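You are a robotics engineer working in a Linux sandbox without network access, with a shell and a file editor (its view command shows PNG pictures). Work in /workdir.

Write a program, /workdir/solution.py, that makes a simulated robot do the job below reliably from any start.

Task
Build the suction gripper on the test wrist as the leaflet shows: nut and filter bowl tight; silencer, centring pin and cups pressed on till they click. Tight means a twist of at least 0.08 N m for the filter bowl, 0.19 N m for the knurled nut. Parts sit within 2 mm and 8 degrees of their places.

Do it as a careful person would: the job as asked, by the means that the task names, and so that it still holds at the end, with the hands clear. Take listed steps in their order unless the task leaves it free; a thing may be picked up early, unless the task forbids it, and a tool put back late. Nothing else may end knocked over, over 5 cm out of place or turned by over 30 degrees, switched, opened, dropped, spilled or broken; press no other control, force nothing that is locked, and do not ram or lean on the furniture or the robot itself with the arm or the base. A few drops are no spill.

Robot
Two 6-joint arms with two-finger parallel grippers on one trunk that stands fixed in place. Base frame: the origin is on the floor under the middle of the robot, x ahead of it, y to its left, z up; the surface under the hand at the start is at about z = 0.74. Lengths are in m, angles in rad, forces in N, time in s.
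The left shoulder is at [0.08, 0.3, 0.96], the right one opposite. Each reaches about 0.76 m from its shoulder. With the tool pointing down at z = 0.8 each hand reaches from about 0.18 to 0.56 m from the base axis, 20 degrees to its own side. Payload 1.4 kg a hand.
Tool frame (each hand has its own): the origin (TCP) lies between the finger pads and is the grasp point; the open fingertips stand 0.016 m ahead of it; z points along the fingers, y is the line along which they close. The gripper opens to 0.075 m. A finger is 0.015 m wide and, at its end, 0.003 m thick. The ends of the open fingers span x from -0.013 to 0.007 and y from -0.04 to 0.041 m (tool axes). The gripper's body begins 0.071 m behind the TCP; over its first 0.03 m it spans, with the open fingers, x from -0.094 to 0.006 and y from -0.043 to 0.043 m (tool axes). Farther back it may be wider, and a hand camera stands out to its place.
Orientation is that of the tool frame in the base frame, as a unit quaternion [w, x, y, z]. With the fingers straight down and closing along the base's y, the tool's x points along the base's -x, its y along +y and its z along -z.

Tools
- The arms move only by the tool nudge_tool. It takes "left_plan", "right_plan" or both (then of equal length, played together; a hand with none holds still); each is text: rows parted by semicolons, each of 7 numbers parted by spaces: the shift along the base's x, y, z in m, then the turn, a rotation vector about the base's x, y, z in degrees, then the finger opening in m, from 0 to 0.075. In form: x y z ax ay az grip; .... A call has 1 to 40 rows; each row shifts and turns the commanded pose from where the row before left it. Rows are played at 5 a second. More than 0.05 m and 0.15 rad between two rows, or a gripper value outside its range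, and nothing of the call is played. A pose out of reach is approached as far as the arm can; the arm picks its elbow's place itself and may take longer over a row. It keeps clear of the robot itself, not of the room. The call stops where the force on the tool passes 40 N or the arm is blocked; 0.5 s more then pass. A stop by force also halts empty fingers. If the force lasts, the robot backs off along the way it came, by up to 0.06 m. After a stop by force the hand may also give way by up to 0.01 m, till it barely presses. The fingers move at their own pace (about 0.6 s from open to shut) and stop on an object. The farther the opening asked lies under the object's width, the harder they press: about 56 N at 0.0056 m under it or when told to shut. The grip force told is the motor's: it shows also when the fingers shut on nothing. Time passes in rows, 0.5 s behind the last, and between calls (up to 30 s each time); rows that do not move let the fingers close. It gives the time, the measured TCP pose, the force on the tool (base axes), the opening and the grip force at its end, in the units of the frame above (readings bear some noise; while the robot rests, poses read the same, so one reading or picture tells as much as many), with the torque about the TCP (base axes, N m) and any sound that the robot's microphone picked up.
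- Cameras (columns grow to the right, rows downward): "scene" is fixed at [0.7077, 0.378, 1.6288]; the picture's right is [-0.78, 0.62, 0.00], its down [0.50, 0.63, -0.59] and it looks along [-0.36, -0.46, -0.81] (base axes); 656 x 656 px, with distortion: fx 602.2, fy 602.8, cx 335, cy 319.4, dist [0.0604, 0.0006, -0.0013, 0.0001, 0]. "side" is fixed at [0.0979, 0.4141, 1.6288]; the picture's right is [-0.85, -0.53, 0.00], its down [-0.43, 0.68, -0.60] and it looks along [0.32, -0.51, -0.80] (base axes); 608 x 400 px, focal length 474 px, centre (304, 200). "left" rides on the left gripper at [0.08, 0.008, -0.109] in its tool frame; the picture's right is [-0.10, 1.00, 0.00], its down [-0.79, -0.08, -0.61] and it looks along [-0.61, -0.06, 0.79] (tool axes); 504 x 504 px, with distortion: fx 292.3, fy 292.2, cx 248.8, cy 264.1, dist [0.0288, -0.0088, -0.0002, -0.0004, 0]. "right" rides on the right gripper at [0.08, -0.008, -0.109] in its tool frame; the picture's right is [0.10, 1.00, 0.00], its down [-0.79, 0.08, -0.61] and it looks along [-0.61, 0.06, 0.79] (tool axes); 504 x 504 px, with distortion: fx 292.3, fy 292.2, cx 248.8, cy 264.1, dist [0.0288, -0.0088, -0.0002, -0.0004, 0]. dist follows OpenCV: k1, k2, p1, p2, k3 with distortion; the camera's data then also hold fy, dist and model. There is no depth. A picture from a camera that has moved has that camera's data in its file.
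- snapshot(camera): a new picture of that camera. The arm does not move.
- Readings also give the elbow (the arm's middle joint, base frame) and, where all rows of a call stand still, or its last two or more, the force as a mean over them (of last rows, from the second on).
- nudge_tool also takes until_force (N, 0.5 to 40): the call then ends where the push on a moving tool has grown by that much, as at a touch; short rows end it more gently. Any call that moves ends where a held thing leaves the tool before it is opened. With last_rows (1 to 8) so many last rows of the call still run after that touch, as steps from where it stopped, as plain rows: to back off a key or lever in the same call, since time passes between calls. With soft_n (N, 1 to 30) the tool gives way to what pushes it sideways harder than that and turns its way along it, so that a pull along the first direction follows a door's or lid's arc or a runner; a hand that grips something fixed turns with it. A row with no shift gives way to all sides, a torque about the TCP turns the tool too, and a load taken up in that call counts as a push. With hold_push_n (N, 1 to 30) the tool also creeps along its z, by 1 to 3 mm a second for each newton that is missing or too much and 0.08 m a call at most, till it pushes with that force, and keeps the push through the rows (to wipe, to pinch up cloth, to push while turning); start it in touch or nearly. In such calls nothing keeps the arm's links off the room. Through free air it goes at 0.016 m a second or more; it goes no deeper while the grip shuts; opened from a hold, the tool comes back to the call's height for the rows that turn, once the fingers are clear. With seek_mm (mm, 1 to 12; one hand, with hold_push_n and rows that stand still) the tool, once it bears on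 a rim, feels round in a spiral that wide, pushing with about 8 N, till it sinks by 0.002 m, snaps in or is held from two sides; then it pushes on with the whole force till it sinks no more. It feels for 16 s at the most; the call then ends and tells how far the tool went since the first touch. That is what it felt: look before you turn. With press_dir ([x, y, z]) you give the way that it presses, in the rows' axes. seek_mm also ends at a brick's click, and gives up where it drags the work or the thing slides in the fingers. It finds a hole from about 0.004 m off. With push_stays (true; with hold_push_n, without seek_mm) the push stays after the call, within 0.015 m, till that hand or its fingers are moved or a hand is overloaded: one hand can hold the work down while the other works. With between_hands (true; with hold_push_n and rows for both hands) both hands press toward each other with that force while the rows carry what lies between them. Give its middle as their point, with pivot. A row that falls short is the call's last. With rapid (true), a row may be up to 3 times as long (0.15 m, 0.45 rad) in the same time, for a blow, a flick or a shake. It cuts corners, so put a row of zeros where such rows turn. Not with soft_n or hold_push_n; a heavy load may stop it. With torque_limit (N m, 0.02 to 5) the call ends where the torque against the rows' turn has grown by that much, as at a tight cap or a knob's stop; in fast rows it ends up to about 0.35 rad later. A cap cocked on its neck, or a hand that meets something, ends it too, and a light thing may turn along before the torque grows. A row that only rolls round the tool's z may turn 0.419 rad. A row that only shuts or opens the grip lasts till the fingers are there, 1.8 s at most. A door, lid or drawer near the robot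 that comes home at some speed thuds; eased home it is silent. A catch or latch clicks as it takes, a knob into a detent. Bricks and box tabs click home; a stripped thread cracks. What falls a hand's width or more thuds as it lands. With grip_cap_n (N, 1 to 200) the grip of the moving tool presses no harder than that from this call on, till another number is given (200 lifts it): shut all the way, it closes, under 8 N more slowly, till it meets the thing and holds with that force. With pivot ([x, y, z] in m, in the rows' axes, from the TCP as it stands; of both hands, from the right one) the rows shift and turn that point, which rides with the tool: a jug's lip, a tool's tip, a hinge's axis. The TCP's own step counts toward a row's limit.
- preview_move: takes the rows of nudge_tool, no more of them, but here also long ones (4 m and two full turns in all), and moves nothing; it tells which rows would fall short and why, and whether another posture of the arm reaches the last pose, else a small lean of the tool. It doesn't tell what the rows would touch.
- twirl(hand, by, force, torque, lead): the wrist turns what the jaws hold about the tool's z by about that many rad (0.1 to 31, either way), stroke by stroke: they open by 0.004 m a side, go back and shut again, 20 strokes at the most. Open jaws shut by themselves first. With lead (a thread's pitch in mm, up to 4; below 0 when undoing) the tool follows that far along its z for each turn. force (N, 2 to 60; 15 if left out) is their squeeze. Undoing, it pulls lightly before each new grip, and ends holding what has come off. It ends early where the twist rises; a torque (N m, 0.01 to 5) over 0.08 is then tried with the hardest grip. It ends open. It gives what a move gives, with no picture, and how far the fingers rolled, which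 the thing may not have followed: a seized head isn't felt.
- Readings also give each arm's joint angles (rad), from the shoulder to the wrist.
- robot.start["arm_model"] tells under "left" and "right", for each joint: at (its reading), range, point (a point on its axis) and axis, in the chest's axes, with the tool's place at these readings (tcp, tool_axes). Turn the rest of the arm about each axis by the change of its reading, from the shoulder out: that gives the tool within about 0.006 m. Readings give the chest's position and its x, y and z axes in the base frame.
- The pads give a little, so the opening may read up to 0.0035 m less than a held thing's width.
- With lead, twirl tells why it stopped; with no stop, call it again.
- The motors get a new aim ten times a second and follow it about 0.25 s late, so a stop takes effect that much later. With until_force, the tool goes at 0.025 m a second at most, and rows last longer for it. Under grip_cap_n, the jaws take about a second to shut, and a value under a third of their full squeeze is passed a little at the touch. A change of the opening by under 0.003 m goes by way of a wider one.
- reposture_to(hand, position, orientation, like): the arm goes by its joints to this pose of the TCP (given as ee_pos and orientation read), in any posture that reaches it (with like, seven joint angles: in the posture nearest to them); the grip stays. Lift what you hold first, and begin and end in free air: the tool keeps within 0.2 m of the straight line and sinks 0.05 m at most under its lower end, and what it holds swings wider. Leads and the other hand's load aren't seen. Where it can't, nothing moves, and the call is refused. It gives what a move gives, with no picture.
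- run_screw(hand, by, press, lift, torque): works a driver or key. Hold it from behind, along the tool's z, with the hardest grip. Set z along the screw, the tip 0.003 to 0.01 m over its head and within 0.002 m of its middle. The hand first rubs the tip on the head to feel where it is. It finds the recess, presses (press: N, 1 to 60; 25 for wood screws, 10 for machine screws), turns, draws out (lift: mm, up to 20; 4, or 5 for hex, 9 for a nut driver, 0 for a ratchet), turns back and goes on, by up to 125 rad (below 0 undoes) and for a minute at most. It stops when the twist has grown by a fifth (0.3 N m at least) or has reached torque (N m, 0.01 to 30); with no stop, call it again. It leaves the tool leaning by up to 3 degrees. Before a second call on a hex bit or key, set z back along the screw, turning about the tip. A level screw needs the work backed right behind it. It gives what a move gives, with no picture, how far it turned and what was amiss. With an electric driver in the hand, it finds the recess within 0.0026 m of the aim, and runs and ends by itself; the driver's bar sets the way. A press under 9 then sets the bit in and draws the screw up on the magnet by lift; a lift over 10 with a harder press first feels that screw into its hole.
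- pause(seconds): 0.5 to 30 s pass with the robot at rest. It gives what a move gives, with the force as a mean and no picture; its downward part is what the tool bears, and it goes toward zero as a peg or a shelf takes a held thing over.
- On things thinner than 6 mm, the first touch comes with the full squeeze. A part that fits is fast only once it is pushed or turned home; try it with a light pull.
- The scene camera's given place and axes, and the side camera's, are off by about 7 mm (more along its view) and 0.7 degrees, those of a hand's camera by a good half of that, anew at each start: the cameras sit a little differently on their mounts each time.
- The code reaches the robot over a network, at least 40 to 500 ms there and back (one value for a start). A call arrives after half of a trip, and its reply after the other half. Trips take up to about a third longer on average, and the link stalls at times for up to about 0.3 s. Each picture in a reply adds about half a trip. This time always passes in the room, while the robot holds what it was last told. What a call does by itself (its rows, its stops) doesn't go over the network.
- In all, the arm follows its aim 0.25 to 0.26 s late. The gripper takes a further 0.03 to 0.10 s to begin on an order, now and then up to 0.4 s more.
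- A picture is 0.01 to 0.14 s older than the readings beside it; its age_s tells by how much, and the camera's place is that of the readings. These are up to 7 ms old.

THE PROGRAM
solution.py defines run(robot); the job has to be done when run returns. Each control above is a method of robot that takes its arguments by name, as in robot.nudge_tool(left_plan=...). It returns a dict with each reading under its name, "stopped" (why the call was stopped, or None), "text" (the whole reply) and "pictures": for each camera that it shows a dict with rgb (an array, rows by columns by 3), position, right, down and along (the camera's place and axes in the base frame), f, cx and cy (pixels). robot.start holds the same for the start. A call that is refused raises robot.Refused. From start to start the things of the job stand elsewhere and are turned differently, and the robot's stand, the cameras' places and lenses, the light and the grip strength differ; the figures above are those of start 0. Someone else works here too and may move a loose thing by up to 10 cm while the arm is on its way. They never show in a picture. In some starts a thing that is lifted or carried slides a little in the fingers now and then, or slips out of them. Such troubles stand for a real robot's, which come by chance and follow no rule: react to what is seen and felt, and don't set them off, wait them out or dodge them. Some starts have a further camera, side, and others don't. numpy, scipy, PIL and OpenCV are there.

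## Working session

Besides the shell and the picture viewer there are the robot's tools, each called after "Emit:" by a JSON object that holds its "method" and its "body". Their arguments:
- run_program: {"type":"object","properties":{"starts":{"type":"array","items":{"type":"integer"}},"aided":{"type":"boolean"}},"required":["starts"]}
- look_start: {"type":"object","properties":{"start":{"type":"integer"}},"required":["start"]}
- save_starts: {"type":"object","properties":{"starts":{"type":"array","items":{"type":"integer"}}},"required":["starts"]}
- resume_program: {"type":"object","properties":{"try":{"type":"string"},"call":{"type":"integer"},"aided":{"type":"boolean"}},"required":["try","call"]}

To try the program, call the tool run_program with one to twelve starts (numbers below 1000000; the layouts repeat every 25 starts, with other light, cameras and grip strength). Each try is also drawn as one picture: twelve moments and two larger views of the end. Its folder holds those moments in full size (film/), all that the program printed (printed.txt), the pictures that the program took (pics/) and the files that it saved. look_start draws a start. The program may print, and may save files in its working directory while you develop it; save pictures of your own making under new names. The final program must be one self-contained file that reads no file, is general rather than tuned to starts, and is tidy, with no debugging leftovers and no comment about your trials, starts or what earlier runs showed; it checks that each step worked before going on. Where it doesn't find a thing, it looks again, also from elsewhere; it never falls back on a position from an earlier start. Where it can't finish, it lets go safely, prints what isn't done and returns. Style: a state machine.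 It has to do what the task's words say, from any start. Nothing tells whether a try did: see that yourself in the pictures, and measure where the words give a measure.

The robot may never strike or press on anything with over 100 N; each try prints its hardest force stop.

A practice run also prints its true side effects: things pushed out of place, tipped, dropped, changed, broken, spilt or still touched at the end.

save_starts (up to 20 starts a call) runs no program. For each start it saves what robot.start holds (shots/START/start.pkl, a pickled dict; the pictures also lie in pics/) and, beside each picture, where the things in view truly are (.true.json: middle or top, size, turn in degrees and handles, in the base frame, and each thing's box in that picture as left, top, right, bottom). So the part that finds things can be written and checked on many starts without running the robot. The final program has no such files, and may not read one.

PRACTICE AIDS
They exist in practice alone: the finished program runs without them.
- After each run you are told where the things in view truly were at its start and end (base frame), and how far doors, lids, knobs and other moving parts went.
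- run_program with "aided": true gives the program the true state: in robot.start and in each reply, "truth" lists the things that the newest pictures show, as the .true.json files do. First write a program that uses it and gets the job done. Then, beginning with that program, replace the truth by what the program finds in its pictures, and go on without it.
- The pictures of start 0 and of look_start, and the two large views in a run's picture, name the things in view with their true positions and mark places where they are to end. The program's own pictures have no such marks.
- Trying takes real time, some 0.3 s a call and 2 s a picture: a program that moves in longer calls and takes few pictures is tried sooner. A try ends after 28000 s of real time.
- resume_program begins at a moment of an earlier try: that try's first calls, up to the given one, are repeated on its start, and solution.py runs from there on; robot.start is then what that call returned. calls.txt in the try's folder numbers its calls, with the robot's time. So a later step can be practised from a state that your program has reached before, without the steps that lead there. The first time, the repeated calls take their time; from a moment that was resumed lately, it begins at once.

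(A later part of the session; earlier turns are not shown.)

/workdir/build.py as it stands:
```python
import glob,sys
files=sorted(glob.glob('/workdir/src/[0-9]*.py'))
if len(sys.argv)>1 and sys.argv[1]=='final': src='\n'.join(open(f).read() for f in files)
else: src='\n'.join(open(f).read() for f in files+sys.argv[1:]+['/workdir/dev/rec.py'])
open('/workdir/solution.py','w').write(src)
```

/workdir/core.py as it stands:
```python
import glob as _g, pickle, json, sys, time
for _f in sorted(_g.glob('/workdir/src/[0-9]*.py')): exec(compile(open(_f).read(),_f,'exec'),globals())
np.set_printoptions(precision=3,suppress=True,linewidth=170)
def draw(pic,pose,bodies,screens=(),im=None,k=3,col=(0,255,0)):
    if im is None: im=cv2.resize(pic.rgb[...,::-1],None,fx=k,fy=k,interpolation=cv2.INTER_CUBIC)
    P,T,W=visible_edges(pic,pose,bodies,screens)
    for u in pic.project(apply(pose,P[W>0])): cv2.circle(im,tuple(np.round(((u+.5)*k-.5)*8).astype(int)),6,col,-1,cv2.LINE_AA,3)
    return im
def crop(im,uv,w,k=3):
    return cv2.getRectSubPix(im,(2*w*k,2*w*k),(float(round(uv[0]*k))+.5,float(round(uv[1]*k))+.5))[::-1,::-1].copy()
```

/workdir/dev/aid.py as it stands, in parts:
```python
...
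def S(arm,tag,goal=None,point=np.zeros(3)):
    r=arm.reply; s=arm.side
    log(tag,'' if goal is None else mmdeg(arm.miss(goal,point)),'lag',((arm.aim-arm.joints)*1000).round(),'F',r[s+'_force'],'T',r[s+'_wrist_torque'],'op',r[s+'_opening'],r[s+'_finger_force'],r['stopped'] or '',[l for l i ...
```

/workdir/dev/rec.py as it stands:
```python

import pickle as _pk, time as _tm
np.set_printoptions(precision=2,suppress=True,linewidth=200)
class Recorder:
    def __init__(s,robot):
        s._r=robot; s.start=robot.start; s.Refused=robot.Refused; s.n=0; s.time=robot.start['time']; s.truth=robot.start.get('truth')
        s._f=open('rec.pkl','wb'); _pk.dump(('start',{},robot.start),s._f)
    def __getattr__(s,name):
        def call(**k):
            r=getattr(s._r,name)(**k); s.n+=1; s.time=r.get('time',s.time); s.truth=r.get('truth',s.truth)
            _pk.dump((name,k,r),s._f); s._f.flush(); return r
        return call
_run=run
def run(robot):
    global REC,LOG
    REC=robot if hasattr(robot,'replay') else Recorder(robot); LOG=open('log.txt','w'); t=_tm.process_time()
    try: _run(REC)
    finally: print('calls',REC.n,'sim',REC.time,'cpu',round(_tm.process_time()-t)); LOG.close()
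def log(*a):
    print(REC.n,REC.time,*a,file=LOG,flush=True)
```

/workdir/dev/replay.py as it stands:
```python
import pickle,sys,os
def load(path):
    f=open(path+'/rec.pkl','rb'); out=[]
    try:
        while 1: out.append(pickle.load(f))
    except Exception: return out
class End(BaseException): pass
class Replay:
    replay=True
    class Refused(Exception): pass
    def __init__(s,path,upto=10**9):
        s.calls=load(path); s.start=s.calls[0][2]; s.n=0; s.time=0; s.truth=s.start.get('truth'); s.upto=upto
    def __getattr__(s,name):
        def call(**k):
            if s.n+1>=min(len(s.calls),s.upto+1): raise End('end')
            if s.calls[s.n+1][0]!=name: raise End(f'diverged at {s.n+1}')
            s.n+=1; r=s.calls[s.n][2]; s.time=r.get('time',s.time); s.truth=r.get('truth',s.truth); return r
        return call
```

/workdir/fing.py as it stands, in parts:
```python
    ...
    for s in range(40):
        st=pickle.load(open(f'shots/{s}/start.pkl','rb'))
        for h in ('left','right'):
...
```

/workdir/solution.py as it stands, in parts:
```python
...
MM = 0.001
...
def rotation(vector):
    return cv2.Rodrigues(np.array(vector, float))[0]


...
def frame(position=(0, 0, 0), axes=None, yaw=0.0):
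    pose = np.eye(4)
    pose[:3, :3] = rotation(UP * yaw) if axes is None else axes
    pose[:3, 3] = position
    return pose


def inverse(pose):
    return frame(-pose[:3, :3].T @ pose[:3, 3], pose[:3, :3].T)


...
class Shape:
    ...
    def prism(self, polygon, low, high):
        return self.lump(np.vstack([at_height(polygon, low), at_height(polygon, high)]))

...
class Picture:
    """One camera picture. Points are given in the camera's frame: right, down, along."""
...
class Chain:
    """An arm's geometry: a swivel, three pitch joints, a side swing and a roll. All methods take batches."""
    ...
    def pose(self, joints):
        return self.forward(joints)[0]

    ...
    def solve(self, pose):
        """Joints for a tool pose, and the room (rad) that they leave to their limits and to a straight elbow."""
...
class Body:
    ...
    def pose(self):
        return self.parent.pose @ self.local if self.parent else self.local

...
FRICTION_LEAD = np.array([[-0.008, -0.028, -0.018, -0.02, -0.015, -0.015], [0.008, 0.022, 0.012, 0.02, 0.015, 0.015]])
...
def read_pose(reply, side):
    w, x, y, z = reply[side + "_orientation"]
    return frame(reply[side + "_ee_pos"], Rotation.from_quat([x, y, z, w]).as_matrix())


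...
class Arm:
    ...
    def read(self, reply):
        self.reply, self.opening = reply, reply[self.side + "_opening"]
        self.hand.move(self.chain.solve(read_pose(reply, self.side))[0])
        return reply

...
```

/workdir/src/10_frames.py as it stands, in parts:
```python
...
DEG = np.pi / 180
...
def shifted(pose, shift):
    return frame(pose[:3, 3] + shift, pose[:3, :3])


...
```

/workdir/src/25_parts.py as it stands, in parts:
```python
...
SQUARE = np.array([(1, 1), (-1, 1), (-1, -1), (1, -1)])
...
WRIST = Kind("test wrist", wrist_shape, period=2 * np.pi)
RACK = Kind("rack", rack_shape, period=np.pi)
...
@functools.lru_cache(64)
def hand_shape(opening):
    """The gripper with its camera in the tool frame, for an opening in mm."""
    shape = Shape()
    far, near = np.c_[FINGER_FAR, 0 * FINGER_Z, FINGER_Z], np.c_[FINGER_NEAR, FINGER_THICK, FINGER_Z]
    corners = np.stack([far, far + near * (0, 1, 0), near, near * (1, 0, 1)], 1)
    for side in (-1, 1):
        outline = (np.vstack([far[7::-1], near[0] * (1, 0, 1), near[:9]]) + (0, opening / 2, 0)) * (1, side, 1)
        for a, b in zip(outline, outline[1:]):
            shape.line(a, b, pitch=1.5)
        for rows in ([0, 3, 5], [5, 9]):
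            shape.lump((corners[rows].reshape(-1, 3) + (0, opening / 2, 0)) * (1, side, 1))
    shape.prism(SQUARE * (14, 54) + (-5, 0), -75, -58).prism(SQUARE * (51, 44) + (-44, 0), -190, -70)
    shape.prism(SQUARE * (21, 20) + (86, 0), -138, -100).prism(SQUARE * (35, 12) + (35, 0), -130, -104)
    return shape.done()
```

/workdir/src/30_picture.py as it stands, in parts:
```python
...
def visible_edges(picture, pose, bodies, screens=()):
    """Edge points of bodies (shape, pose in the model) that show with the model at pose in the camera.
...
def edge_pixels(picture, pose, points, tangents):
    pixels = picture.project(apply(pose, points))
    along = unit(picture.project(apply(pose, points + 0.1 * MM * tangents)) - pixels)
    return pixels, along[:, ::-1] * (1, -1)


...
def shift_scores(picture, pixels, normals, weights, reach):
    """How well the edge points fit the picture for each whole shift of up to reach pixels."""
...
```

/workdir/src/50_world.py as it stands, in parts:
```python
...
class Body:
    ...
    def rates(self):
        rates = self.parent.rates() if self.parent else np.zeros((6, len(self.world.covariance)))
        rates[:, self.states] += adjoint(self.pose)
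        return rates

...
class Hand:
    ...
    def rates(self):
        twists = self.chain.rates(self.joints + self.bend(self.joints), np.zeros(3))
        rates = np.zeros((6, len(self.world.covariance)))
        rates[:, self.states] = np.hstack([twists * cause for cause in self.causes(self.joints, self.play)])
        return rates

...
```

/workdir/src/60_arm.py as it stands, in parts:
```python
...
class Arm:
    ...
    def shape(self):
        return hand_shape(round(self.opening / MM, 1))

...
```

Emit:
{"method": "run_program", "body": {"starts": [0,12,13], "aided": true}}

```text
start 0: the program crashed; ended at 0 s after 1 calls; force stops 0; side effects: none; picture: runs/010_start0/film.png
truly, at the start (base frame, m): coupling middle [0.359, -0.104, 0.749], turned -17.0 degrees; ejector body middle [0.483, 0.121, 0.762], turned 28.0 degrees; nozzle cartridge middle [0.62, -0.254, 0.755], turned 34.0 degrees; filter element middle [0.607, -0.194, 0.75], turned 73.0 degrees; manifold middle [0.322, 0.158, 0.746], turned -104.0 degrees; keeper plate middle [0.317, 0.039, 0.744], turned 16.0 degrees; cup stem middle [0.446, -0.23, 0.762], turned 52.0 degrees; cup stem middle [0.269, -0.188, 0.762], turned -63.0 degrees; cup stem middle [0.375, -0.309, 0.762], turned -76.0 degrees; cup stem middle [0.598, -0.359, 0.762], turned -78.0 degrees; silencer middle [0.394, 0.022, 0.754], turned -41.0 degrees; filter bowl middle [0.529, 0.015, 0.757], turned -60.0 degrees; knurled nut middle [0.629, 0.018, 0.751], turned -9.0 degrees; centring pin middle [0.432, -0.371, 0.752], turned 14.0 degrees; suction cup middle [0.305, -0.399, 0.751], turned -151.0 degrees; suction cup middle [0.589, -0.075, 0.751], turned -111.0 degrees
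truly, at the end (base frame, m): coupling middle [0.359, -0.104, 0.749], turned -17.0 degrees; ejector body middle [0.483, 0.121, 0.762], turned 28.0 degrees; nozzle cartridge middle [0.62, -0.254, 0.755], turned 34.0 degrees; filter element middle [0.607, -0.194, 0.75], turned 73.0 degrees; manifold middle [0.322, 0.158, 0.746], turned -104.0 degrees; keeper plate middle [0.317, 0.039, 0.744], turned 16.0 degrees; cup stem middle [0.446, -0.23, 0.762], turned 52.0 degrees; cup stem middle [0.269, -0.188, 0.762], turned -63.0 degrees; cup stem middle [0.375, -0.309, 0.762], turned -76.0 degrees; cup stem middle [0.598, -0.359, 0.762], turned -78.0 degrees; silencer middle [0.394, 0.022, 0.754], turned -41.0 degrees; filter bowl middle [0.529, 0.015, 0.757], turned -60.0 degrees; knurled nut middle [0.629, 0.018, 0.751], turned -9.0 degrees; centring pin middle [0.432, -0.371, 0.752], turned 14.0 degrees; suction cup middle [0.305, -0.399, 0.751], turned -151.0 degrees; suction cup middle [0.589, -0.075, 0.751], turned -111.0 degrees
calls <function Robot.__getattr__.<locals>.call at 0x7f7277f5f2e0> sim <function Robot.__getattr__.<locals>.call at 0x7f7277f5f740> cpu 0
Traceback (most recent call last):
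  File "solution.py", line 1178, in run
    try: _run(REC)
         ~~~~^^^^^
  File "solution.py", line 1138, in run
    for arm in cell.arms: L(cell,arm,'start')
                          ~^^^^^^^^^^^^^^^^^^
  File "solution.py", line 1108, in L
    pic,seen=cell.look(arm,first); log(tag,report(seen)); overlay(cell,arm,pic,tag); return seen
                                                          ~~~~~~~^^^^^^^^^^^^^^^^^^
  File "solution.py", line 1106, in overlay
    cv2.imwrite('o_%03d_%s.jpg'%(REC.n,name),im)
                ~~~~~~~~~~~~~~~^~~~~~~~~~~~~
TypeError: %d format: a real number is required, not function

start 12: the program crashed; ended at 1 s after 1 calls; force stops 0; side effects: none; picture: runs/010_start12/film.png
truly, at the start (base frame, m): coupling middle [0.6, 0.058, 0.749], turned -173.0 degrees; ejector body middle [0.418, 0.126, 0.762], turned -128.0 degrees; nozzle cartridge middle [0.546, -0.15, 0.755], turned 66.0 degrees; filter element middle [0.252, -0.328, 0.75], turned -79.0 degrees; manifold middle [0.419, 0.303, 0.746], turned -133.0 degrees; keeper plate middle [0.625, 0.233, 0.744], turned 44.0 degrees; cup stem middle [0.487, -0.3, 0.762], turned -142.0 degrees; cup stem middle [0.592, -0.038, 0.762], turned -118.0 degrees; cup stem middle [0.591, -0.195, 0.762], turned -156.0 degrees; cup stem middle [0.412, -0.322, 0.762], turned -155.0 degrees; silencer middle [0.418, -0.281, 0.754], turned -161.0 degrees; filter bowl middle [0.469, -0.12, 0.757], turned 96.0 degrees; knurled nut middle [0.275, 0.009, 0.751], turned 172.0 degrees; centring pin middle [0.392, -0.197, 0.752], turned -178.0 degrees; suction cup middle [0.323, -0.145, 0.751], turned 51.0 degrees; suction cup middle [0.336, 0.009, 0.751], turned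 -7.0 degrees
truly, at the end (base frame, m): coupling middle [0.6, 0.058, 0.749], turned -173.0 degrees; ejector body middle [0.418, 0.126, 0.762], turned -128.0 degrees; nozzle cartridge middle [0.546, -0.15, 0.755], turned 66.0 degrees; filter element middle [0.252, -0.328, 0.75], turned -79.0 degrees; manifold middle [0.419, 0.303, 0.746], turned -133.0 degrees; keeper plate middle [0.625, 0.233, 0.744], turned 44.0 degrees; cup stem middle [0.487, -0.3, 0.762], turned -142.0 degrees; cup stem middle [0.592, -0.038, 0.762], turned -118.0 degrees; cup stem middle [0.591, -0.195, 0.762], turned -156.0 degrees; cup stem middle [0.412, -0.322, 0.762], turned -155.0 degrees; silencer middle [0.418, -0.281, 0.754], turned -161.0 degrees; filter bowl middle [0.469, -0.12, 0.757], turned 96.0 degrees; knurled nut middle [0.275, 0.009, 0.751], turned 172.0 degrees; centring pin middle [0.392, -0.197, 0.752], turned -178.0 degrees; suction cup middle [0.323, -0.145, 0.751], turned 51.0 degrees; suction cup middle [0.336, 0.009, 0.751], turned -7.0 degrees
calls <function Robot.__getattr__.<locals>.call at 0x7f45bdd6b2e0> sim <function Robot.__getattr__.<locals>.call at 0x7f45bdd6b740> cpu 0
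Traceback (most recent call last):
  File "solution.py", line 1178, in run
    try: _run(REC)
         ~~~~^^^^^
  File "solution.py", line 1138, in run
    for arm in cell.arms: L(cell,arm,'start')
                          ~^^^^^^^^^^^^^^^^^^
  File "solution.py", line 1108, in L
    pic,seen=cell.look(arm,first); log(tag,report(seen)); overlay(cell,arm,pic,tag); return seen
                                                          ~~~~~~~^^^^^^^^^^^^^^^^^^
  File "solution.py", line 1106, in overlay
    cv2.imwrite('o_%03d_%s.jpg'%(REC.n,name),im)
                ~~~~~~~~~~~~~~~^~~~~~~~~~~~~
TypeError: %d format: a real number is required, not function

start 13: the program crashed; ended at 1 s after 1 calls; force stops 0; side effects: none; picture: runs/010_start13/film.png
truly, at the start (base frame, m): coupling middle [0.334, -0.071, 0.749], turned -134.0 degrees; ejector body middle [0.36, 0.186, 0.762], turned -7.0 degrees; nozzle cartridge middle [0.598, 0.025, 0.755], turned 131.0 degrees; filter element middle [0.61, -0.059, 0.75], turned 135.0 degrees; manifold middle [0.353, 0.338, 0.746], turned 105.0 degrees; keeper plate middle [0.552, 0.187, 0.744], turned -80.0 degrees; cup stem middle [0.239, -0.194, 0.762], turned -121.0 degrees; cup stem middle [0.402, -0.214, 0.762], turned -143.0 degrees; cup stem middle [0.464, -0.162, 0.762], turned 18.0 degrees; cup stem middle [0.576, -0.274, 0.762], turned -4.0 degrees; silencer middle [0.245, 0.133, 0.754], turned -93.0 degrees; filter bowl middle [0.3, -0.262, 0.757], turned -171.0 degrees; knurled nut middle [0.46, 0.312, 0.751], turned 52.0 degrees; centring pin middle [0.679, -0.313, 0.752], turned -161.0 degrees; suction cup middle [0.406, -0.003, 0.751], turned 12.0 degrees; suction cup middle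 [0.358, -0.178, 0.751], turned 105.0 degrees
truly, at the end (base frame, m): coupling middle [0.334, -0.071, 0.749], turned -134.0 degrees; ejector body middle [0.36, 0.186, 0.762], turned -7.0 degrees; nozzle cartridge middle [0.598, 0.025, 0.755], turned 131.0 degrees; filter element middle [0.61, -0.059, 0.75], turned 135.0 degrees; manifold middle [0.353, 0.338, 0.746], turned 105.0 degrees; keeper plate middle [0.552, 0.187, 0.744], turned -80.0 degrees; cup stem middle [0.239, -0.194, 0.762], turned -121.0 degrees; cup stem middle [0.402, -0.214, 0.762], turned -143.0 degrees; cup stem middle [0.464, -0.162, 0.762], turned 18.0 degrees; cup stem middle [0.576, -0.274, 0.762], turned -4.0 degrees; silencer middle [0.245, 0.133, 0.754], turned -93.0 degrees; filter bowl middle [0.3, -0.262, 0.757], turned -171.0 degrees; knurled nut middle [0.46, 0.312, 0.751], turned 52.0 degrees; centring pin middle [0.679, -0.313, 0.752], turned -161.0 degrees; suction cup middle [0.406, -0.003, 0.751], turned 12.0 degrees; suction cup middle [0.358, -0.178, 0.751], turned 105.0 degrees
calls <function Robot.__getattr__.<locals>.call at 0x7efca9f632e0> sim <function Robot.__getattr__.<locals>.call at 0x7efca9f63740> cpu 0
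Traceback (most recent call last):
  File "solution.py", line 1178, in run
    try: _run(REC)
         ~~~~^^^^^
  File "solution.py", line 1138, in run
    for arm in cell.arms: L(cell,arm,'start')
                          ~^^^^^^^^^^^^^^^^^^
  File "solution.py", line 1108, in L
    pic,seen=cell.look(arm,first); log(tag,report(seen)); overlay(cell,arm,pic,tag); return seen
                                                          ~~~~~~~^^^^^^^^^^^^^^^^^^
  File "solution.py", line 1106, in overlay
    cv2.imwrite('o_%03d_%s.jpg'%(REC.n,name),im)
                ~~~~~~~~~~~~~~~^~~~~~~~~~~~~
TypeError: %d format: a real number is required, not function
```

```bash
cd /workdir && python - <<'EOF'
s=open('dev/rec.py').read()
s=s.replace("hasattr(robot,'replay')","type(robot).__name__=='Replay'").replace("    finally:","    except Exception:\n        import traceback; traceback.print_exc(file=LOG); print('CRASH',traceback.format_exc()[-200:])\n    finally:")
open('dev/rec.py','w').write(s)
EOF
cat > dev/mock.py <<'EOF'
"""Kinematic stand-in for smoke tests: no contacts, pictures are flat."""
import pickle,sys,os,glob,json,numpy as np
sys.path.insert(0,'/workdir')
import solution as S
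from scipy.spatial.transform import Rotation
def truth(s):
    T={}
    for f in glob.glob(f'/workdir/shots/{s}/pics/*.true.json'):
        for t in json.load(open(f))['things']: T[(t['name'],tuple(t['centre']))]=t
    return list(T.values())
class Mock:
    class Refused(Exception): pass
    def __init__(s,n):
        s.start=pickle.load(open(f'/workdir/shots/{n}/start.pkl','rb')); s.start['truth']=truth(n); s.t=0
        H=('left','right'); s.C={h:S.Chain(s.start,h) for h in H}; s.cmd={h:S.read_pose(s.start,h) for h in H}
        s.q={h:s.C[h].solve(s.cmd[h])[0] for h in H}; s.g={h:.075 for h in H}
        s.m={h:S.inverse(s.cmd[h])@S.Picture(s.start['pictures'][h]).pose for h in H}
    def reply(s):
        r=dict(stopped=None,text='',time=round(s.t,1))
        for h in s.C:
            T=s.C[h].pose(s.q[h]); x,y,z,w=Rotation.from_matrix(T[:3,:3]).as_quat()
            r.update({h+'_ee_pos':T[:3,3].round(4).tolist(),h+'_orientation':[w,x,y,z],h+'_force':[0,0,0],h+'_mean force':[0,0,0],h+'_wrist_torque':[0,0,0],h+'_opening':s.g[h],h+'_finger_force':0})
        return r
    def nudge_tool(s,left_plan=None,right_plan=None,rapid=False,**k):
        for h,p in (('left',left_plan),('right',right_plan)):
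            if not p: continue
            R=np.array([[float(v) for v in r.split()] for r in p.split(';')]); assert 1<=len(R)<=40; k3=3 if rapid else 1
            for r in R:
                assert np.linalg.norm(r[:3])<=.05*k3 and np.radians(np.linalg.norm(r[3:6]))<=.15*k3 and 0<=r[6]<=.075,r
                s.cmd[h]=S.frame(s.cmd[h][:3,3]+r[:3],S.rotation(np.radians(r[3:6]))@s.cmd[h][:3,:3]); a,room=s.C[h].solve(s.cmd[h])
                if room<-0.1: print('out of reach',room)
                s.q[h]=np.clip(s.q[h],a-S.FRICTION_LEAD[1],a-S.FRICTION_LEAD[0]); s.g[h]=r[6]; s.t+=.2
        s.t+=.7; return s.reply()
    def pause(s,seconds): s.t+=seconds; return s.reply()
    def snapshot(s,camera):
        d=dict(s.start['pictures'][camera]); 
        if camera in s.C:
            T=s.C[camera].pose(s.q[camera])@s.m[camera]; d.update(position=T[:3,3],right=T[:3,0],down=T[:3,1],along=T[:3,2],rgb=d['rgb']*0+120)
        return dict(pictures={camera:d})
    def __getattr__(s,n): return lambda **k:s.reply()
if __name__=='__main__':
    os.makedirs('/tmp/mock',exist_ok=True); os.chdir('/tmp/mock')
    for n in sys.argv[1:]: S.run(Mock(int(n)))
EOF
python build.py dev/aid.py dev/e1.py && time python dev/mock.py 12 13 0; cut -c1-170 /tmp/mock/log.txt | head -20
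```

```text
calls 32 sim 29.1 cpu 10
calls 32 sim 27.5 cpu 9
calls 32 sim 28.5 cpu 9
1 0.0 start 
2 0.0 start 
2 0.0 grasp 1.844048381247063 right
2 0.0 tilt 19.999999999999993
3 3.5 hover [ 0.04 -0.03  0.04 -0.    0.    0.  ] lag [ -8. -28.  12. -20.  15.  15.] F [0, 0, 0] T [0, 0, 0] op 0.07 0  
4 3.5 hover 
5 5.0 near [ 0.   -0.   -0.06  0.01  0.    0.  ] lag [  8.  22.  12. -20. -15. -15.] F [0, 0, 0] T [0, 0, 0] op 0.07 0  
6 5.0 near 
7 6.5 down [ 0.   -0.    0.04  0.01  0.    0.  ] lag [  8.  22.  12. -20. -15. -15.] F [0, 0, 0] T [0, 0, 0] op 0.07 0  
8 6.5 at 
9 7.4 shut [ 0.   -0.    0.04  0.01  0.    0.  ] lag [  8.  22.  12. -20. -15. -15.] F [0, 0, 0] T [0, 0, 0] op 0.0 0  
9 7.4 offcentre 6.104592831235323e-06
10 8.9 lifted  lag [ -8. -28. -18.  20. -15. -15.] F [0, 0, 0] T [0, 0, 0] op 0.0 0  
11 8.9 lifted 
11 8.9 inhand [-0.    0.    0.04  0.01  0.01  0.  ]
12 13.2 over [ 0.   -0.01  0.    0.   -0.   -0.  ] lag [  8.  22. -18.  20.  15.  15.] F [0, 0, 0] T [0, 0, 0] op 0.0 0  
13 13.2 over 
13 13.2 rel [ -0.    -0.   157.98  -0.     0.     0.  ]
14 14.7 over2 [ 0.03 -0.03  0.   -0.01 -0.01 -0.01] lag [ -8.  22.  12. -20.  15.  15.] F [0, 0, 0] T [0, 0, 0] op 0.0 0  
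15 14.7 over2 
real	0m24.458s
user	0m27.849s
sys	0m0.799s
```

Emit:
{"method": "run_program", "body": {"starts": [0,13], "aided": true}}

```text
start 0: the program ran to its end; ended at 29 s after 23 calls; force stops 0; side effects: none; picture: runs/011_start0/film.png
truly, at the start (base frame, m): coupling middle [0.359, -0.104, 0.749], turned -17.0 degrees; ejector body middle [0.483, 0.121, 0.762], turned 28.0 degrees; nozzle cartridge middle [0.62, -0.254, 0.755], turned 34.0 degrees; filter element middle [0.607, -0.194, 0.75], turned 73.0 degrees; manifold middle [0.322, 0.158, 0.746], turned -104.0 degrees; keeper plate middle [0.317, 0.039, 0.744], turned 16.0 degrees; cup stem middle [0.446, -0.23, 0.762], turned 52.0 degrees; cup stem middle [0.269, -0.188, 0.762], turned -63.0 degrees; cup stem middle [0.375, -0.309, 0.762], turned -76.0 degrees; cup stem middle [0.598, -0.359, 0.762], turned -78.0 degrees; silencer middle [0.394, 0.022, 0.754], turned -41.0 degrees; filter bowl middle [0.529, 0.015, 0.757], turned -60.0 degrees; knurled nut middle [0.629, 0.018, 0.751], turned -9.0 degrees; centring pin middle [0.432, -0.371, 0.752], turned 14.0 degrees; suction cup middle [0.305, -0.399, 0.751], turned -151.0 degrees; suction cup middle [0.589, -0.075, 0.751], turned -111.0 degrees
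truly, at the end (base frame, m): coupling middle [0.32, -0.029, 0.749], turned 145.0 degrees; ejector body middle [0.483, 0.121, 0.762], turned 28.0 degrees; nozzle cartridge middle [0.62, -0.254, 0.755], turned 34.0 degrees; filter element middle [0.607, -0.194, 0.75], turned 73.0 degrees; manifold middle [0.322, 0.158, 0.746], turned -104.0 degrees; keeper plate middle [0.317, 0.039, 0.744], turned 16.0 degrees; cup stem middle [0.446, -0.23, 0.762], turned 52.0 degrees; cup stem middle [0.269, -0.188, 0.762], turned -63.0 degrees; cup stem middle [0.375, -0.309, 0.762], turned -76.0 degrees; cup stem middle [0.598, -0.359, 0.762], turned -78.0 degrees; silencer middle [0.394, 0.022, 0.754], turned -41.0 degrees; filter bowl middle [0.529, 0.015, 0.757], turned -60.0 degrees; knurled nut middle [0.629, 0.018, 0.751], turned -9.0 degrees; centring pin middle [0.432, -0.371, 0.752], turned 14.0 degrees; suction cup middle [0.305, -0.399, 0.751], turned -151.0 degrees; suction cup middle [0.589, -0.075, 0.751], turned -111.0 degrees
calls 23 sim 28.5 cpu 5

start 13: the program ran to its end; ended at 55 s after 36 calls; force stops 0; side effects: none; picture: runs/011_start13/film.png
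truly, at the start (base frame, m): coupling middle [0.334, -0.071, 0.749], turned -134.0 degrees; ejector body middle [0.36, 0.186, 0.762], turned -7.0 degrees; nozzle cartridge middle [0.598, 0.025, 0.755], turned 131.0 degrees; filter element middle [0.61, -0.059, 0.75], turned 135.0 degrees; manifold middle [0.353, 0.338, 0.746], turned 105.0 degrees; keeper plate middle [0.552, 0.187, 0.744], turned -80.0 degrees; cup stem middle [0.239, -0.194, 0.762], turned -121.0 degrees; cup stem middle [0.402, -0.214, 0.762], turned -143.0 degrees; cup stem middle [0.464, -0.162, 0.762], turned 18.0 degrees; cup stem middle [0.576, -0.274, 0.762], turned -4.0 degrees; silencer middle [0.245, 0.133, 0.754], turned -93.0 degrees; filter bowl middle [0.3, -0.262, 0.757], turned -171.0 degrees; knurled nut middle [0.46, 0.312, 0.751], turned 52.0 degrees; centring pin middle [0.679, -0.313, 0.752], turned -161.0 degrees; suction cup middle [0.406, -0.003, 0.751], turned 12.0 degrees; suction cup middle [0.358, -0.178, 0.751], turned 105.0 degrees
truly, at the end (base frame, m): coupling middle [0.399, -0.099, 0.749], turned -131.0 degrees; ejector body middle [0.36, 0.186, 0.762], turned -7.0 degrees; nozzle cartridge middle [0.598, 0.025, 0.755], turned 131.0 degrees; filter element middle [0.61, -0.059, 0.75], turned 135.0 degrees; manifold middle [0.353, 0.338, 0.746], turned 105.0 degrees; keeper plate middle [0.552, 0.187, 0.744], turned -80.0 degrees; cup stem middle [0.239, -0.194, 0.762], turned -121.0 degrees; cup stem middle [0.402, -0.214, 0.762], turned -143.0 degrees; cup stem middle [0.464, -0.162, 0.762], turned 18.0 degrees; cup stem middle [0.576, -0.274, 0.762], turned -4.0 degrees; silencer middle [0.245, 0.133, 0.754], turned -93.0 degrees; filter bowl middle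 [0.3, -0.262, 0.757], turned -171.0 degrees; knurled nut middle [0.46, 0.312, 0.751], turned 52.0 degrees; centring pin middle [0.679, -0.313, 0.752], turned -161.0 degrees; suction cup middle [0.406, -0.003, 0.751], turned 12.0 degrees; suction cup middle [0.358, -0.178, 0.751], turned 105.0 degrees
calls 36 sim 54.3 cpu 6
```

```bash
cd /workdir; cut -c1-250 runs/011_start0/log.txt; echo; cut -c1-250 runs/011_start13/log.txt
```

```text
1 0.0 start 
2 0.0 start 
2 0.0 grasp 1.844048381247063 right
2 0.0 tilt 19.999999999999993
3 5.1 hover [ 1.54 -0.53 -1.26  0.04 -0.27  0.12] lag [ -5. -24.  13. -28.  15.  20.] F [3.8, 1.7, -1.7] T [-0.08, 0.02, -0.07] op 0.0701 0.0  
4 5.1 hover 
5 7.2 near [ 0.39  2.37  1.91  0.42 -0.16  0.33] lag [  5.  18.  11. -24.  -9. -12.] F [0.8, 1.4, 2.0] T [-0.02, 0.11, 0.03] op 0.0701 0.0  
6 7.2 near 
7 9.4 down [-0.39 -0.52  0.14 -0.21  0.31 -0.07] lag [ -6.  21.   7. -15.  14.  17.] F [1.2, -0.5, 2.7] T [-0.07, 0.06, -0.09] op 0.0701 0.0  
8 9.4 at 
9 11.6 shut [-0.43 -1.08  0.44 -0.28  0.42 -0.27] lag [ -5.  20.   6. -12.  14.  14.] F [-0.9, -0.2, 3.8] T [-0.03, 0.02, -0.06] op 0.0547 56.0  
9 11.6 offcentre 0.18942055427229043
10 13.1 lifted  lag [  3. -25. -21.  21.  -6.  -8.] F [-0.2, -0.5, -4.4] T [0.04, -0.04, 0.04] op 0.0547 56.5  
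11 13.1 lifted 
11 13.1 inhand [-0.   -1.2   0.5  -0.37  0.29 -0.28]
12 18.4 over [ 3.62 -0.15  1.23  0.26 -0.92 -1.46] lag [  6.  19. -20.   9.   4.  -4.] F [-6.2, -2.3, -3.3] T [0.02, -0.03, 0.05] op 0.0547 56.2  
13 18.4 over 
13 18.4 rel [ -3.74  -0.25 156.37  -0.26   1.02   1.46]
14 20.5 over2 [ 0.05  0.19 -3.26  0.17  0.01  0.02] lag [ -2.  20.  21. -33.  -9. -13.] F [1.2, -0.6, 2.5] T [0.01, 0.12, 0.08] op 0.0547 55.9  
15 20.5 over2 
15 20.5 rel [  0.32   0.06 147.96  -0.1   -0.05  -0.06]
16 20.5 trimmed 
16 20.5 rel [  0.56   0.18 147.77  -0.07  -0.1   -0.13]
18 22.9 trimmed 
18 22.9 rel [  0.32   0.21 146.15  -0.15   0.15  -0.08]
19 25.0 z136  lag [  4.  -9.  26. -43.  10.   9.] F [4.3, 3.0, 4.1] T [-0.05, 0.03, -0.03] op 0.0547 56.0  
19 25.0 rel [  0.14   0.4  146.09   0.31  -0.62  -0.12]
20 25.0 z136 
20 25.0 rel [  0.51   0.64 146.09   0.33  -0.65  -0.02]
21 26.8 open  lag [  3.  -8.   8. -13.   8.   8.] F [4.0, 3.0, 1.2] T [-0.01, 0.06, -0.07] op 0.0658 0.2  ['heard: thud']
21 26.8 time: 26.8
left_ee_pos: [0.3971, 0.2976, 0.8838]
left_orientation: [0.003, 0.008, 1.0, -0.003]
left_force: [0.1, 0.6, 0.2]
left_mean force: [0.03, 0.1, -0.28]
left_wrist_torque: [-0.03, 0.02, -0.01]
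left_opening: 0.075
left_finger_force: 0.0
left_joint angles: [0.005, 0.463, 0.0, 1.637, 1.037, 1.564, -0.01]
left_elbow: [0.1975, 0.2997, 1.194]
right_ee_pos: [0.4931, -0.1027, 0.9014]
right_orientation: [0.189, 0.001, 0.982, 0.003]
right_force: [4.0, 3.0, 1.2]
right_mean force: [4.95, 2.67, 1.72]
right_wrist_torque: [-0.01, 0.06, -0.07]
right_opening: 0.0658
right_finger_force: 0.2
right_joint angles: [0.445, 0.654, 0.0, 1.269, 0.871, 1.726, 0.419]
right_elbow: [0.2234, -0.2201, 1.1707]
right joints allow a turn about the tool's z of: [1.571, -2.443]
chest position: [-0.0001, -0.0, 0.96]
chest axes: [[1.0, 0.0, 0.0], [0.0, 1.0, 0.0], [0.0, 0.0, 1.0]]
heard: thud
23 28.5 after 
23 28.5 rel [  2.39   1.63 142.13   0.63  -1.21  -0.07]

1 0.0 start 
2 0.0 start 
2 0.0 grasp 1.8843535546493009 left
2 0.0 tilt 25.000000000000004
3 6.6 hover [ 3.83  0.12  3.16 -0.45 -0.38  0.59] lag [  2.  16.  11. -24. -13. -12.] F [-0.1, -0.4, 2.3] T [0.07, 0.02, 0.05] op 0.0699 0.0  
4 6.6 hover 
5 9.4 near [-1.49 -0.17 -2.86  0.44  0.14 -0.59] lag [ -5.  27.   6. -17.  15.   7.] F [-1.3, -0.2, 2.5] T [-0.04, 0.05, -0.08] op 0.0699 0.2  
6 9.4 near 
7 12.2 down [-2.03  0.65 -0.96 -0.05  0.47 -0.15] lag [  4.  23.  13. -19.   7. -13.] F [0.5, 0.3, 2.2] T [0.04, 0.09, -0.01] op 0.0699 0.1  
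8 13.6 trim [-1.72  1.23 -1.34  0.23  0.47  0.04] lag [  1.  -0.  14.   5. -17.   1.] F [1.8, -2.2, 1.4] T [-0.01, 0.06, 0.06] op 0.0698 0.1  
9 15.0 trim [-1.49  0.7  -1.05  0.19  0.44 -0.31] lag [ 0. -1. 16.  2. -5. 13.] F [2.4, -2.0, 0.4] T [0.0, 0.05, -0.05] op 0.0698 0.1  
10 16.5 trim [-1.42  0.86 -1.35  0.34  0.47 -0.35] lag [ -2.  -0.  17.   4. -19.  -2.] F [4.0, -3.3, 2.6] T [0.04, 0.12, 0.03] op 0.0698 0.0  
11 16.5 at 
12 19.1 shut [ 5.69  0.96  0.18  0.89 -1.43  0.11] lag [-4.  0.  9. -1. 15. -8.] F [0.9, -2.2, 1.2] T [0.01, 0.06, 0.0] op 0.0 42.3  
12 19.1 offcentre 6.290922770258445
13 20.9 lifted  lag [ -6. -30. -17.  19.   9.  -9.] F [-1.0, 0.2, -2.3] T [-0.08, 0.02, 0.0] op 0.0 42.4  
14 20.9 lifted 
14 20.9 inhand [-0.57 -0.98 -1.99 -0.37  1.02 -0.29]
15 25.9 over [ 3.07  2.63  0.09 -0.07 -0.41 -0.16] lag [ -3.  20. -10.   9.   9.   0.] F [-8.4, 4.7, -2.5] T [-0.08, -0.02, -0.08] op 0.0 42.0  
16 25.9 over 
16 25.9 rel [ -2.99  -1.95 157.93   0.12   0.52   0.14]
17 28.7 over2 [-1.21  1.75 -3.35  0.07  0.4   0.24] lag [ -8. -32.  24. -26.   8. -10.] F [6.4, -5.9, 1.0] T [-0.03, 0.09, 0.01] op 0.0 41.7  
18 28.7 over2 
18 28.7 rel [  2.84  -1.65 149.16  -0.22  -0.58  -0.31]
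19 31.1 trim [ 0.86 -0.76 -0.38 -0.28 -0.34 -0.01] lag [-5. 24. -1. 11. -3.  5.] F [-4.2, 1.3, 0.0] T [-0.06, -0.06, -0.02] op 0.0 43.1  
20 32.5 trim [-0.9   0.55 -1.75  0.1   0.16 -0.06] lag [ -3.  -0.  -1. -17.  -2.  -4.] F [-1.1, 0.1, -0.5] T [0.03, 0.07, 0.0] op 0.0 42.0  
21 33.9 trim [ 2.25 -1.62  2.96 -0.46 -0.67 -0.09] lag [ -3.  -8.  15. -12.  -2.  -4.] F [3.4, -2.5, 0.9] T [0.05, 0.04, -0.01] op 0.0 42.7  
22 35.3 trim [-1.2   0.83 -2.15  0.13  0.15 -0.13] lag [ -3.  -2. -12.  -2.  -2.  -4.] F [-4.1, 1.4, -1.6] T [0.01, 0.01, 0.02] op 0.0 42.2  
23 36.6 trim [ 1.38 -1.22  2.23 -0.38 -0.47 -0.13] lag [-4. -6. 13. -7. -3. -3.] F [-0.5, 0.3, 0.5] T [0.0, -0.04, 0.04] op 0.0 42.2  
24 38.0 trim [-2.39  1.43 -3.38  0.21  0.35 -0.18] lag [-3. -4. -2. -5. -2.  7.] F [-4.7, 3.6, -1.6] T [-0.02, -0.01, -0.02] op 0.0 42.5  
25 38.0 trimmed 
25 38.0 rel [  2.25  -1.82 149.43  -0.33  -0.33   0.11]
26 40.6 trim [ 1.39 -1.21  1.83 -0.39 -0.45  0.03] lag [ -4.  -4.  14.  -8.  -4. -12.] F [3.4, -3.4, 1.2] T [0.01, 0.0, 0.03] op 0.0 42.7  
27 42.0 trim [-2.29  1.41 -3.48  0.21  0.35 -0.13] lag [-3. -4. -4. -4. -3.  6.] F [-3.8, 2.7, -2.5] T [0.0, -0.02, -0.02] op 0.0 42.4  
29 43.5 trimmed 
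29 43.5 rel [  0.35  -0.38 146.18   0.     0.08   0.05]
30 46.3 z136  lag [ -4. -23.  31. -38.   7. -13.] F [6.3, -5.2, 3.1] T [-0.01, 0.12, -0.01] op 0.0 42.4  
30 46.3 rel [  0.33   0.24 142.46  -0.07  -0.26   0.12]
31 46.3 z136 
31 46.3 rel [  0.38  -0.07 142.02  -0.1   -0.2    0.07]
32 49.5 z124  lag [ -7.  51.  35. -51. -13. -12.] F [0.3, -1.5, 11.5] T [0.12, 0.06, 0.05] op 0.0 42.6  
32 49.5 rel [  0.11  -0.11 140.34  -0.64  -0.88   0.03]
33 49.5 z124 
33 49.5 rel [  0.22  -0.48 139.96  -0.62  -0.76  -0.09]
34 52.1 open  lag [-38.  51.  40. -51.  65. -24.] F [-2.4, -5.7, 11.8] T [0.36, -0.13, 0.17] op 0.0658 0.0  
34 52.1 time: 52.1
left_ee_pos: [0.4688, -0.0271, 0.9017]
left_orientation: [0.204, 0.266, 0.935, -0.112]
left_force: [-2.4, -5.7, 11.8]
left_mean force: [-3.15, -3.21, 11.72]
left_wrist_torque: [0.36, -0.13, 0.17]
left_opening: 0.0658
left_finger_force: 0.0
left_joint angles: [0.648, 0.764, 0.0, 1.107, 0.805, 1.513, 0.106]
left_elbow: [0.2226, 0.1772, 1.1529]
right_ee_pos: [0.3972, -0.3037, 0.8839]
right_orientation: [0.003, -0.004, 1.0, -0.006]
right_force: [-0.8, 0.4, 0.1]
right_mean force: [0.25, 0.12, -0.05]
right_wrist_torque: [-0.01, 0.0, -0.03]
right_opening: 0.0751
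right_finger_force: 0.0
right_joint angles: [-0.003, 0.464, 0.0, 1.635, 1.037, 1.583, -0.01]
right_elbow: [0.1994, -0.2994, 1.1948]
left joints allow a turn about the tool's z of: [2.094, -1.92]
chest position: [-0.0004, 0.0002, 0.9601]
chest axes: [[1.0, 0.0, 0.0004], [0.0, 1.0, 0.0], [-0.0004, 0.0, 1.0]]
36 54.3 after 
36 54.3 rel [-15.22 -23.48 142.75  -4.22   1.29  -2.78]
```

```bash
cd /workdir && python - <<'EOF'
s=open('src/25_parts.py').read()
s=s.replace('''def hand_shape(opening):
    """The gripper with its camera in the tool frame, for an opening in mm."""''','''def hand_shape(opening, camera=True):
    """The gripper in the tool frame, for an opening in mm."""''')
s=s.replace('''    shape.prism(SQUARE * (21, 20) + (86, 0), -138, -100).prism(SQUARE * (35, 12) + (35, 0), -130, -104)
''','''    if camera:
        shape.prism(SQUARE * (21, 20) + (86, 0), -138, -100).prism(SQUARE * (35, 12) + (35, 0), -130, -104)
''')
open('src/25_parts.py','w').write(s)
s=open('src/60_arm.py').read()
s=s.replace("hand_shape(round(self.opening / MM, 1))","hand_shape(round(self.opening / MM, 1), camera=False)")
open('src/60_arm.py','w').write(s)
EOF
cat > dev/rp.py <<'EOF'
import sys,os; sys.path.insert(0,'/workdir'); sys.path.insert(0,'/workdir/dev')
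import solution as S, replay
path=os.path.abspath(sys.argv[1]); os.makedirs('/tmp/rp',exist_ok=True); os.chdir('/tmp/rp'); os.system('rm -f /tmp/rp/*')
try: S.run(replay.Replay(path,*map(int,sys.argv[2:3])))
except replay.End as e: print(e)
EOF
python build.py dev/aid.py dev/e1.py && python dev/rp.py runs/011_start0; grep -v lag /tmp/rp/log.txt | cut -c1-260; ls /tmp/rp
```

```text
calls 7 sim 9.4 cpu 4
diverged at 8
1 0 start body:+0.64/332/0 mani:+0.69/192/3 bowl:+0.76/47/0 nut:+0.77/38/0
2 0 start rack:+0.48/431/5 wris:-0.33/578/7 coup:+0.40/143/6 stem:-0.33/142/0 stem:+0.41/133/0 stem:-0.18/57/2 bowl:+0.41/135/22 cart:+0.40/101/2 pin:+0.45/100/1 elem:+0.60/100/4
2 0 grasp 1.8452341491876558 right
2 0 tilt 19.999999999999993
4 5.1 hover coup:+0.46/238/6 wris:-0.28/400/1 body:+0.45/295/1 mani:+0.40/228/7 plat:+0.36/182/1 bowl:+0.50/133/1 sile:+0.53/116/2 nut:+0.56/69/2
6 7.2 near coup:+0.46/237/0 wris:-0.32/349/1 body:+0.45/238/1 mani:+0.39/157/0 plat:+0.37/156/0 bowl:+0.50/46/0 sile:+0.54/116/0
log.txt
o_001_start.jpg
o_002_start.jpg
o_004_hover.jpg
o_006_near.jpg
```

```bash
cd /workdir && cat > dev/wy.py <<'EOF'
import sys; sys.path.insert(0,'/workdir')
from core import *
import geomodel
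out={}
for s in range(25):
    st=pickle.load(open(f'shots/{s}/start.pkl','rb')); sc=np.zeros(29); ys=-0.503+0.025*np.arange(29)
    for c,d in st['pictures'].items():
        pic=Picture(d)
        for i,y in enumerate(ys):
            T=frame((.493,y,.74),yaw=-np.pi/2); B=[(WRIST.standing,np.eye(4)),(RACK.standing,inverse(T)@shifted(T,(.0245,-.212,0)))]
            g=inverse(pic.pose)@T; P,Tn,W=visible_edges(pic,g,B); k=W>0
            if k.sum()<100: continue
            sc[i]+=shift_scores(pic,*edge_pixels(pic,g,P[k][::3],Tn[k][::3]),W[k][::3],12 if c in('scene','side') else 16).max()*k.sum()/1000
    t=geomodel.truth(s); c=[x for x in t if x['name']=='coupling']
    o=np.argsort(-sc)[:3]; print(s,ys[o],sc[o],len(t),c and c[0]['centre'])
    out[s]=float(ys[o[0]].round(3))
print(out)
EOF
time python dev/wy.py
```

```text
0 [-0.103 -0.128 -0.078] [1.696 1.636 1.554] 16 [0.359, -0.104, 0.749]
1 [-0.303 -0.328 -0.353] [1.86  1.848 1.459] 16 [0.312, -0.195, 0.749]
2 [-0.203 -0.178 -0.228] [1.541 1.144 1.071] 16 [0.478, -0.052, 0.749]
3 [-0.103 -0.078 -0.128] [1.887 1.798 1.632] 16 [0.609, 0.022, 0.749]
4 [0.072 0.097 0.122] [1.918 1.899 1.422] 16 [0.307, 0.311, 0.749]
5 [-0.103 -0.128 -0.078] [1.704 1.643 1.502] 16 [0.364, -0.048, 0.749]
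6 [-0.103 -0.128 -0.078] [1.889 1.84  1.466] 16 [0.36, -0.117, 0.749]
7 [-0.053 -0.078 -0.028] [1.545 1.51  1.426] 16 [0.38, -0.118, 0.749]
8 [-0.203 -0.178 -0.228] [1.647 1.529 1.346] 16 [0.295, 0.145, 0.749]
9 [-0.378 -0.403 -0.353] [1.114 1.071 0.854] 16 [0.279, -0.218, 0.749]
10 [-0.303 -0.328 -0.278] [1.886 1.809 1.644] 16 [0.417, -0.012, 0.749]
11 [-0.103 -0.128 -0.078] [1.665 1.591 1.55 ] 16 [0.594, 0.154, 0.749]
12 [-0.003  0.022 -0.028] [1.601 1.491 1.373] 16 [0.6, 0.058, 0.749]
13 [-0.003  0.022 -0.028] [1.358 1.317 1.137] 16 [0.334, -0.071, 0.749]
14 [-0.078 -0.053 -0.028] [1.562 1.555 1.432] 16 [0.347, -0.044, 0.749]
15 [-0.003 -0.028  0.022] [1.75  1.547 1.519] 16 [0.318, 0.017, 0.749]
16 [0.097 0.122 0.072] [1.829 1.627 1.554] 16 [0.333, 0.235, 0.749]
17 [-0.003  0.022 -0.028] [1.725 1.628 1.195] 16 [0.315, 0.222, 0.749]
18 [0.047 0.072 0.022] [1.977 1.809 1.707] 16 [0.273, -0.106, 0.749]
19 [-0.303 -0.328 -0.353] [1.878 1.73  1.398] 16 [0.31, -0.098, 0.749]
20 [-0.003 -0.028  0.022] [1.4   1.04  1.032] 16 [0.564, 0.282, 0.749]
21 [-0.203 -0.178 -0.228] [1.812 1.602 1.27 ] 16 [0.35, -0.099, 0.749]
22 [-0.003  0.022 -0.028] [1.842 1.548 1.371] 16 [0.346, 0.051, 0.749]
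23 [-0.003  0.022 -0.028] [1.697 1.561 1.306] 16 [0.307, 0.019, 0.749]
24 [-0.328 -0.303 -0.278] [1.744 1.707 1.411] 16 [0.478, -0.022, 0.749]
{0: -0.103, 1: -0.303, 2: -0.203, 3: -0.103, 4: 0.072, 5: -0.103, 6: -0.103, 7: -0.053, 8: -0.203, 9: -0.378, 10: -0.303, 11: -0.103, 12: -0.003, 13: -0.003, 14: -0.078, 15: -0.003, 16: 0.097, 17: -0.003, 18: 0.047, 19: -0.303, 20: -0.003, 21: -0.203, 22: -0.003, 23: -0.003, 24: -0.328}
real	0m50.556s
user	0m49.429s
sys	0m0.817s
```

```bash
cd /workdir && cat > dev/lags.py <<'EOF'
import sys; sys.path.insert(0,'/workdir'); sys.path.insert(0,'/workdir/dev')
from core import *
import replay
def series(path,h):
    calls=replay.load(path); st=calls[0][2]; C=Chain(st,h); cmd=read_pose(st,h); out=[]
    for n,(name,k,r) in enumerate(calls):
        aims=[]
        if k.get(h+'_plan'):
            for row in k[h+'_plan'].split(';'):
                v=np.array(row.split(),float); cmd=frame(cmd[:3,3]+v[:3],rotation(v[3:6]*DEG)@cmd[:3,:3]); aims.append(C.solve(cmd)[0])
        if aims:
            q=C.solve(read_pose(r,h))[0]; tau=C.rates(q).T@np.r_[r.get(h+'_mean force',r[h+'_force']),r[h+'_wrist_torque']]
            out.append(dict(n=n,aims=np.array(aims),q=q,tau=tau,r=r,k=k))
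    return out,C
if __name__=='__main__':
  for p,h in zip(sys.argv[1::2],sys.argv[2::2]):
    o,C=series(p,h); X=np.array([d['aims'][-1]-d['q'] for d in o]); Y=np.array([d['tau'] for d in o])
    f=[np.polyfit(X[:,j],Y[:,j],1) for j in range(6)]
    print('k',np.array([a[0] for a in f]),'b',np.array([a[1] for a in f]),'res',np.array([np.std(Y[:,j]-np.polyval(f[j],X[:,j])) for j in range(6)]))
    for d,x,y in zip(o,X,Y): print(d['n'],(x*1000).round(),y.round(2))
EOF
python dev/lags.py runs/011_start13 left runs/011_start0 right
```

```text
k [ -59.521  -43.311 -108.276   32.302   -6.308   -6.018] b [-0.006 -0.499  0.436  0.186 -0.084  0.002] res [0.272 1.635 0.692 1.005 0.099 0.045]
3 [  2.  16.  11. -24. -13. -12.] [ 0.09 -0.97 -0.65 -0.12 -0.03  0.06]
5 [ -5.  27.   6. -17.  15.   7.] [ 0.61 -0.97 -0.41  0.   -0.31  0.01]
7 [  4.  23.  13. -19.   7. -13.] [-0.26 -0.89 -0.51 -0.06  0.03 -0.  ]
8 [  1.  -0.  14.   5. -17.   1.] [-0.12 -1.15 -1.45 -0.73 -0.02  0.03]
9 [ 0. -1. 16.  2. -5. 13.] [-0.28 -0.75 -1.27 -0.72  0.06 -0.1 ]
10 [ -2.  -0.  17.   4. -19.  -2.] [-0.6  -2.04 -2.55 -1.25  0.13 -0.06]
12 [-4.  0.  9. -1. 15. -8.] [ 0.1  -1.09 -1.47 -0.75 -0.09 -0.01]
13 [ -6. -30. -17.  19.   9.  -9.] [ 0.31  1.08  0.86  0.26 -0.14  0.05]
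15 [ -3.  20. -10.   9.   9.   0.] [ 0.65  1.6   2.91  2.35 -0.26 -0.05]
17 [ -8. -32.  24. -26.   8. -10.] [ 0.57 -0.9  -2.31 -2.04 -0.25  0.12]
19 [-5. 24. -1. 11. -3.  5.] [ 0.74  0.14  0.92  0.9  -0.25  0.03]
20 [ -3.  -0.  -1. -17.  -2.  -4.] [ 0.29  0.38  0.46  0.33 -0.11  0.03]
21 [ -3.  -8.  15. -12.  -2.  -4.] [ 0.04 -0.63 -1.24 -0.99  0.    0.  ]
22 [ -3.  -2. -12.  -2.  -2.  -4.] [ 0.63  1.04  1.51  1.1  -0.19  0.05]
23 [-4. -6. 13. -7. -3. -3.] [-0.02 -0.25 -0.05  0.07  0.03  0.03]
24 [-3. -4. -2. -5. -2.  7.] [-0.09  1.1   1.89  1.48  0.02 -0.05]
26 [ -4.  -4.  14.  -8.  -4. -12.] [ 0.39 -0.87 -1.52 -1.19 -0.11  0.08]
27 [-3. -4. -4. -4. -3.  6.] [ 0.02  1.49  1.88  1.24  0.   -0.05]
28 [-3. -3. 18. -4. -1. 10.] [ 0.04 -0.91 -1.41 -1.04 -0.01  0.  ]
30 [ -4. -23.  31. -38.   7. -13.] [ 0.32 -1.94 -2.89 -2.03 -0.17  0.09]
32 [ -7.  51.  35. -51. -13. -12.] [ 0.5  -5.73 -3.83 -0.92 -0.11  0.08]
34 [-38.  51.  40. -51.  65. -24.] [ 2.17 -5.75 -3.5  -0.56 -0.49  0.24]
35 [ -4.  25. -26.  29.  10.  -5.] [-0.04  1.4   2.68  2.27  0.   -0.02]
k [-72.473  -6.633 -90.246  37.19   -7.44   -3.59 ] b [ 0.109 -0.142  0.171  0.51  -0.021  0.035] res [0.177 1.206 0.845 0.803 0.131 0.101]
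3 [ -5. -24.  13. -28.  15.  20.] [ 0.3  -0.03 -1.21 -0.89 -0.19  0.07]
5 [  5.  18.  11. -24.  -9. -12.] [-0.3  -0.83 -0.9  -0.3   0.19  0.01]
7 [ -6.  21.   7. -15.  14.  17.] [ 0.47 -0.97 -0.79 -0.19 -0.2  -0.04]
9 [ -5.  20.   6. -12.  14.  14.] [ 0.43 -0.97 -0.46  0.02 -0.17 -0.04]
10 [  3. -25. -21.  21.  -6.  -8.] [ 0.07  1.49  1.1   0.19 -0.07  0.04]
12 [  6.  19. -20.   9.   4.  -4.] [-0.28  1.74  2.57  1.67  0.13  0.13]
14 [ -2.  20.  21. -33.  -9. -13.] [ 0.42 -1.07 -0.83 -0.19 -0.11  0.1 ]
17 [-1. 20.  0. -9. -2. -4.] [-0.04  0.53  2.04  1.79  0.01  0.12]
19 [  4.  -9.  26. -43.  10.   9.] [-0.42 -2.09 -2.52 -1.37  0.09 -0.14]
21 [  3.  -8.   8. -13.   8.   8.] [-0.11 -1.05 -1.96 -1.37  0.04 -0.18]
22 [ -4.   8. -23.  22.   7.   5.] [ 0.71  1.32  2.25  1.62 -0.27  0.18]
```

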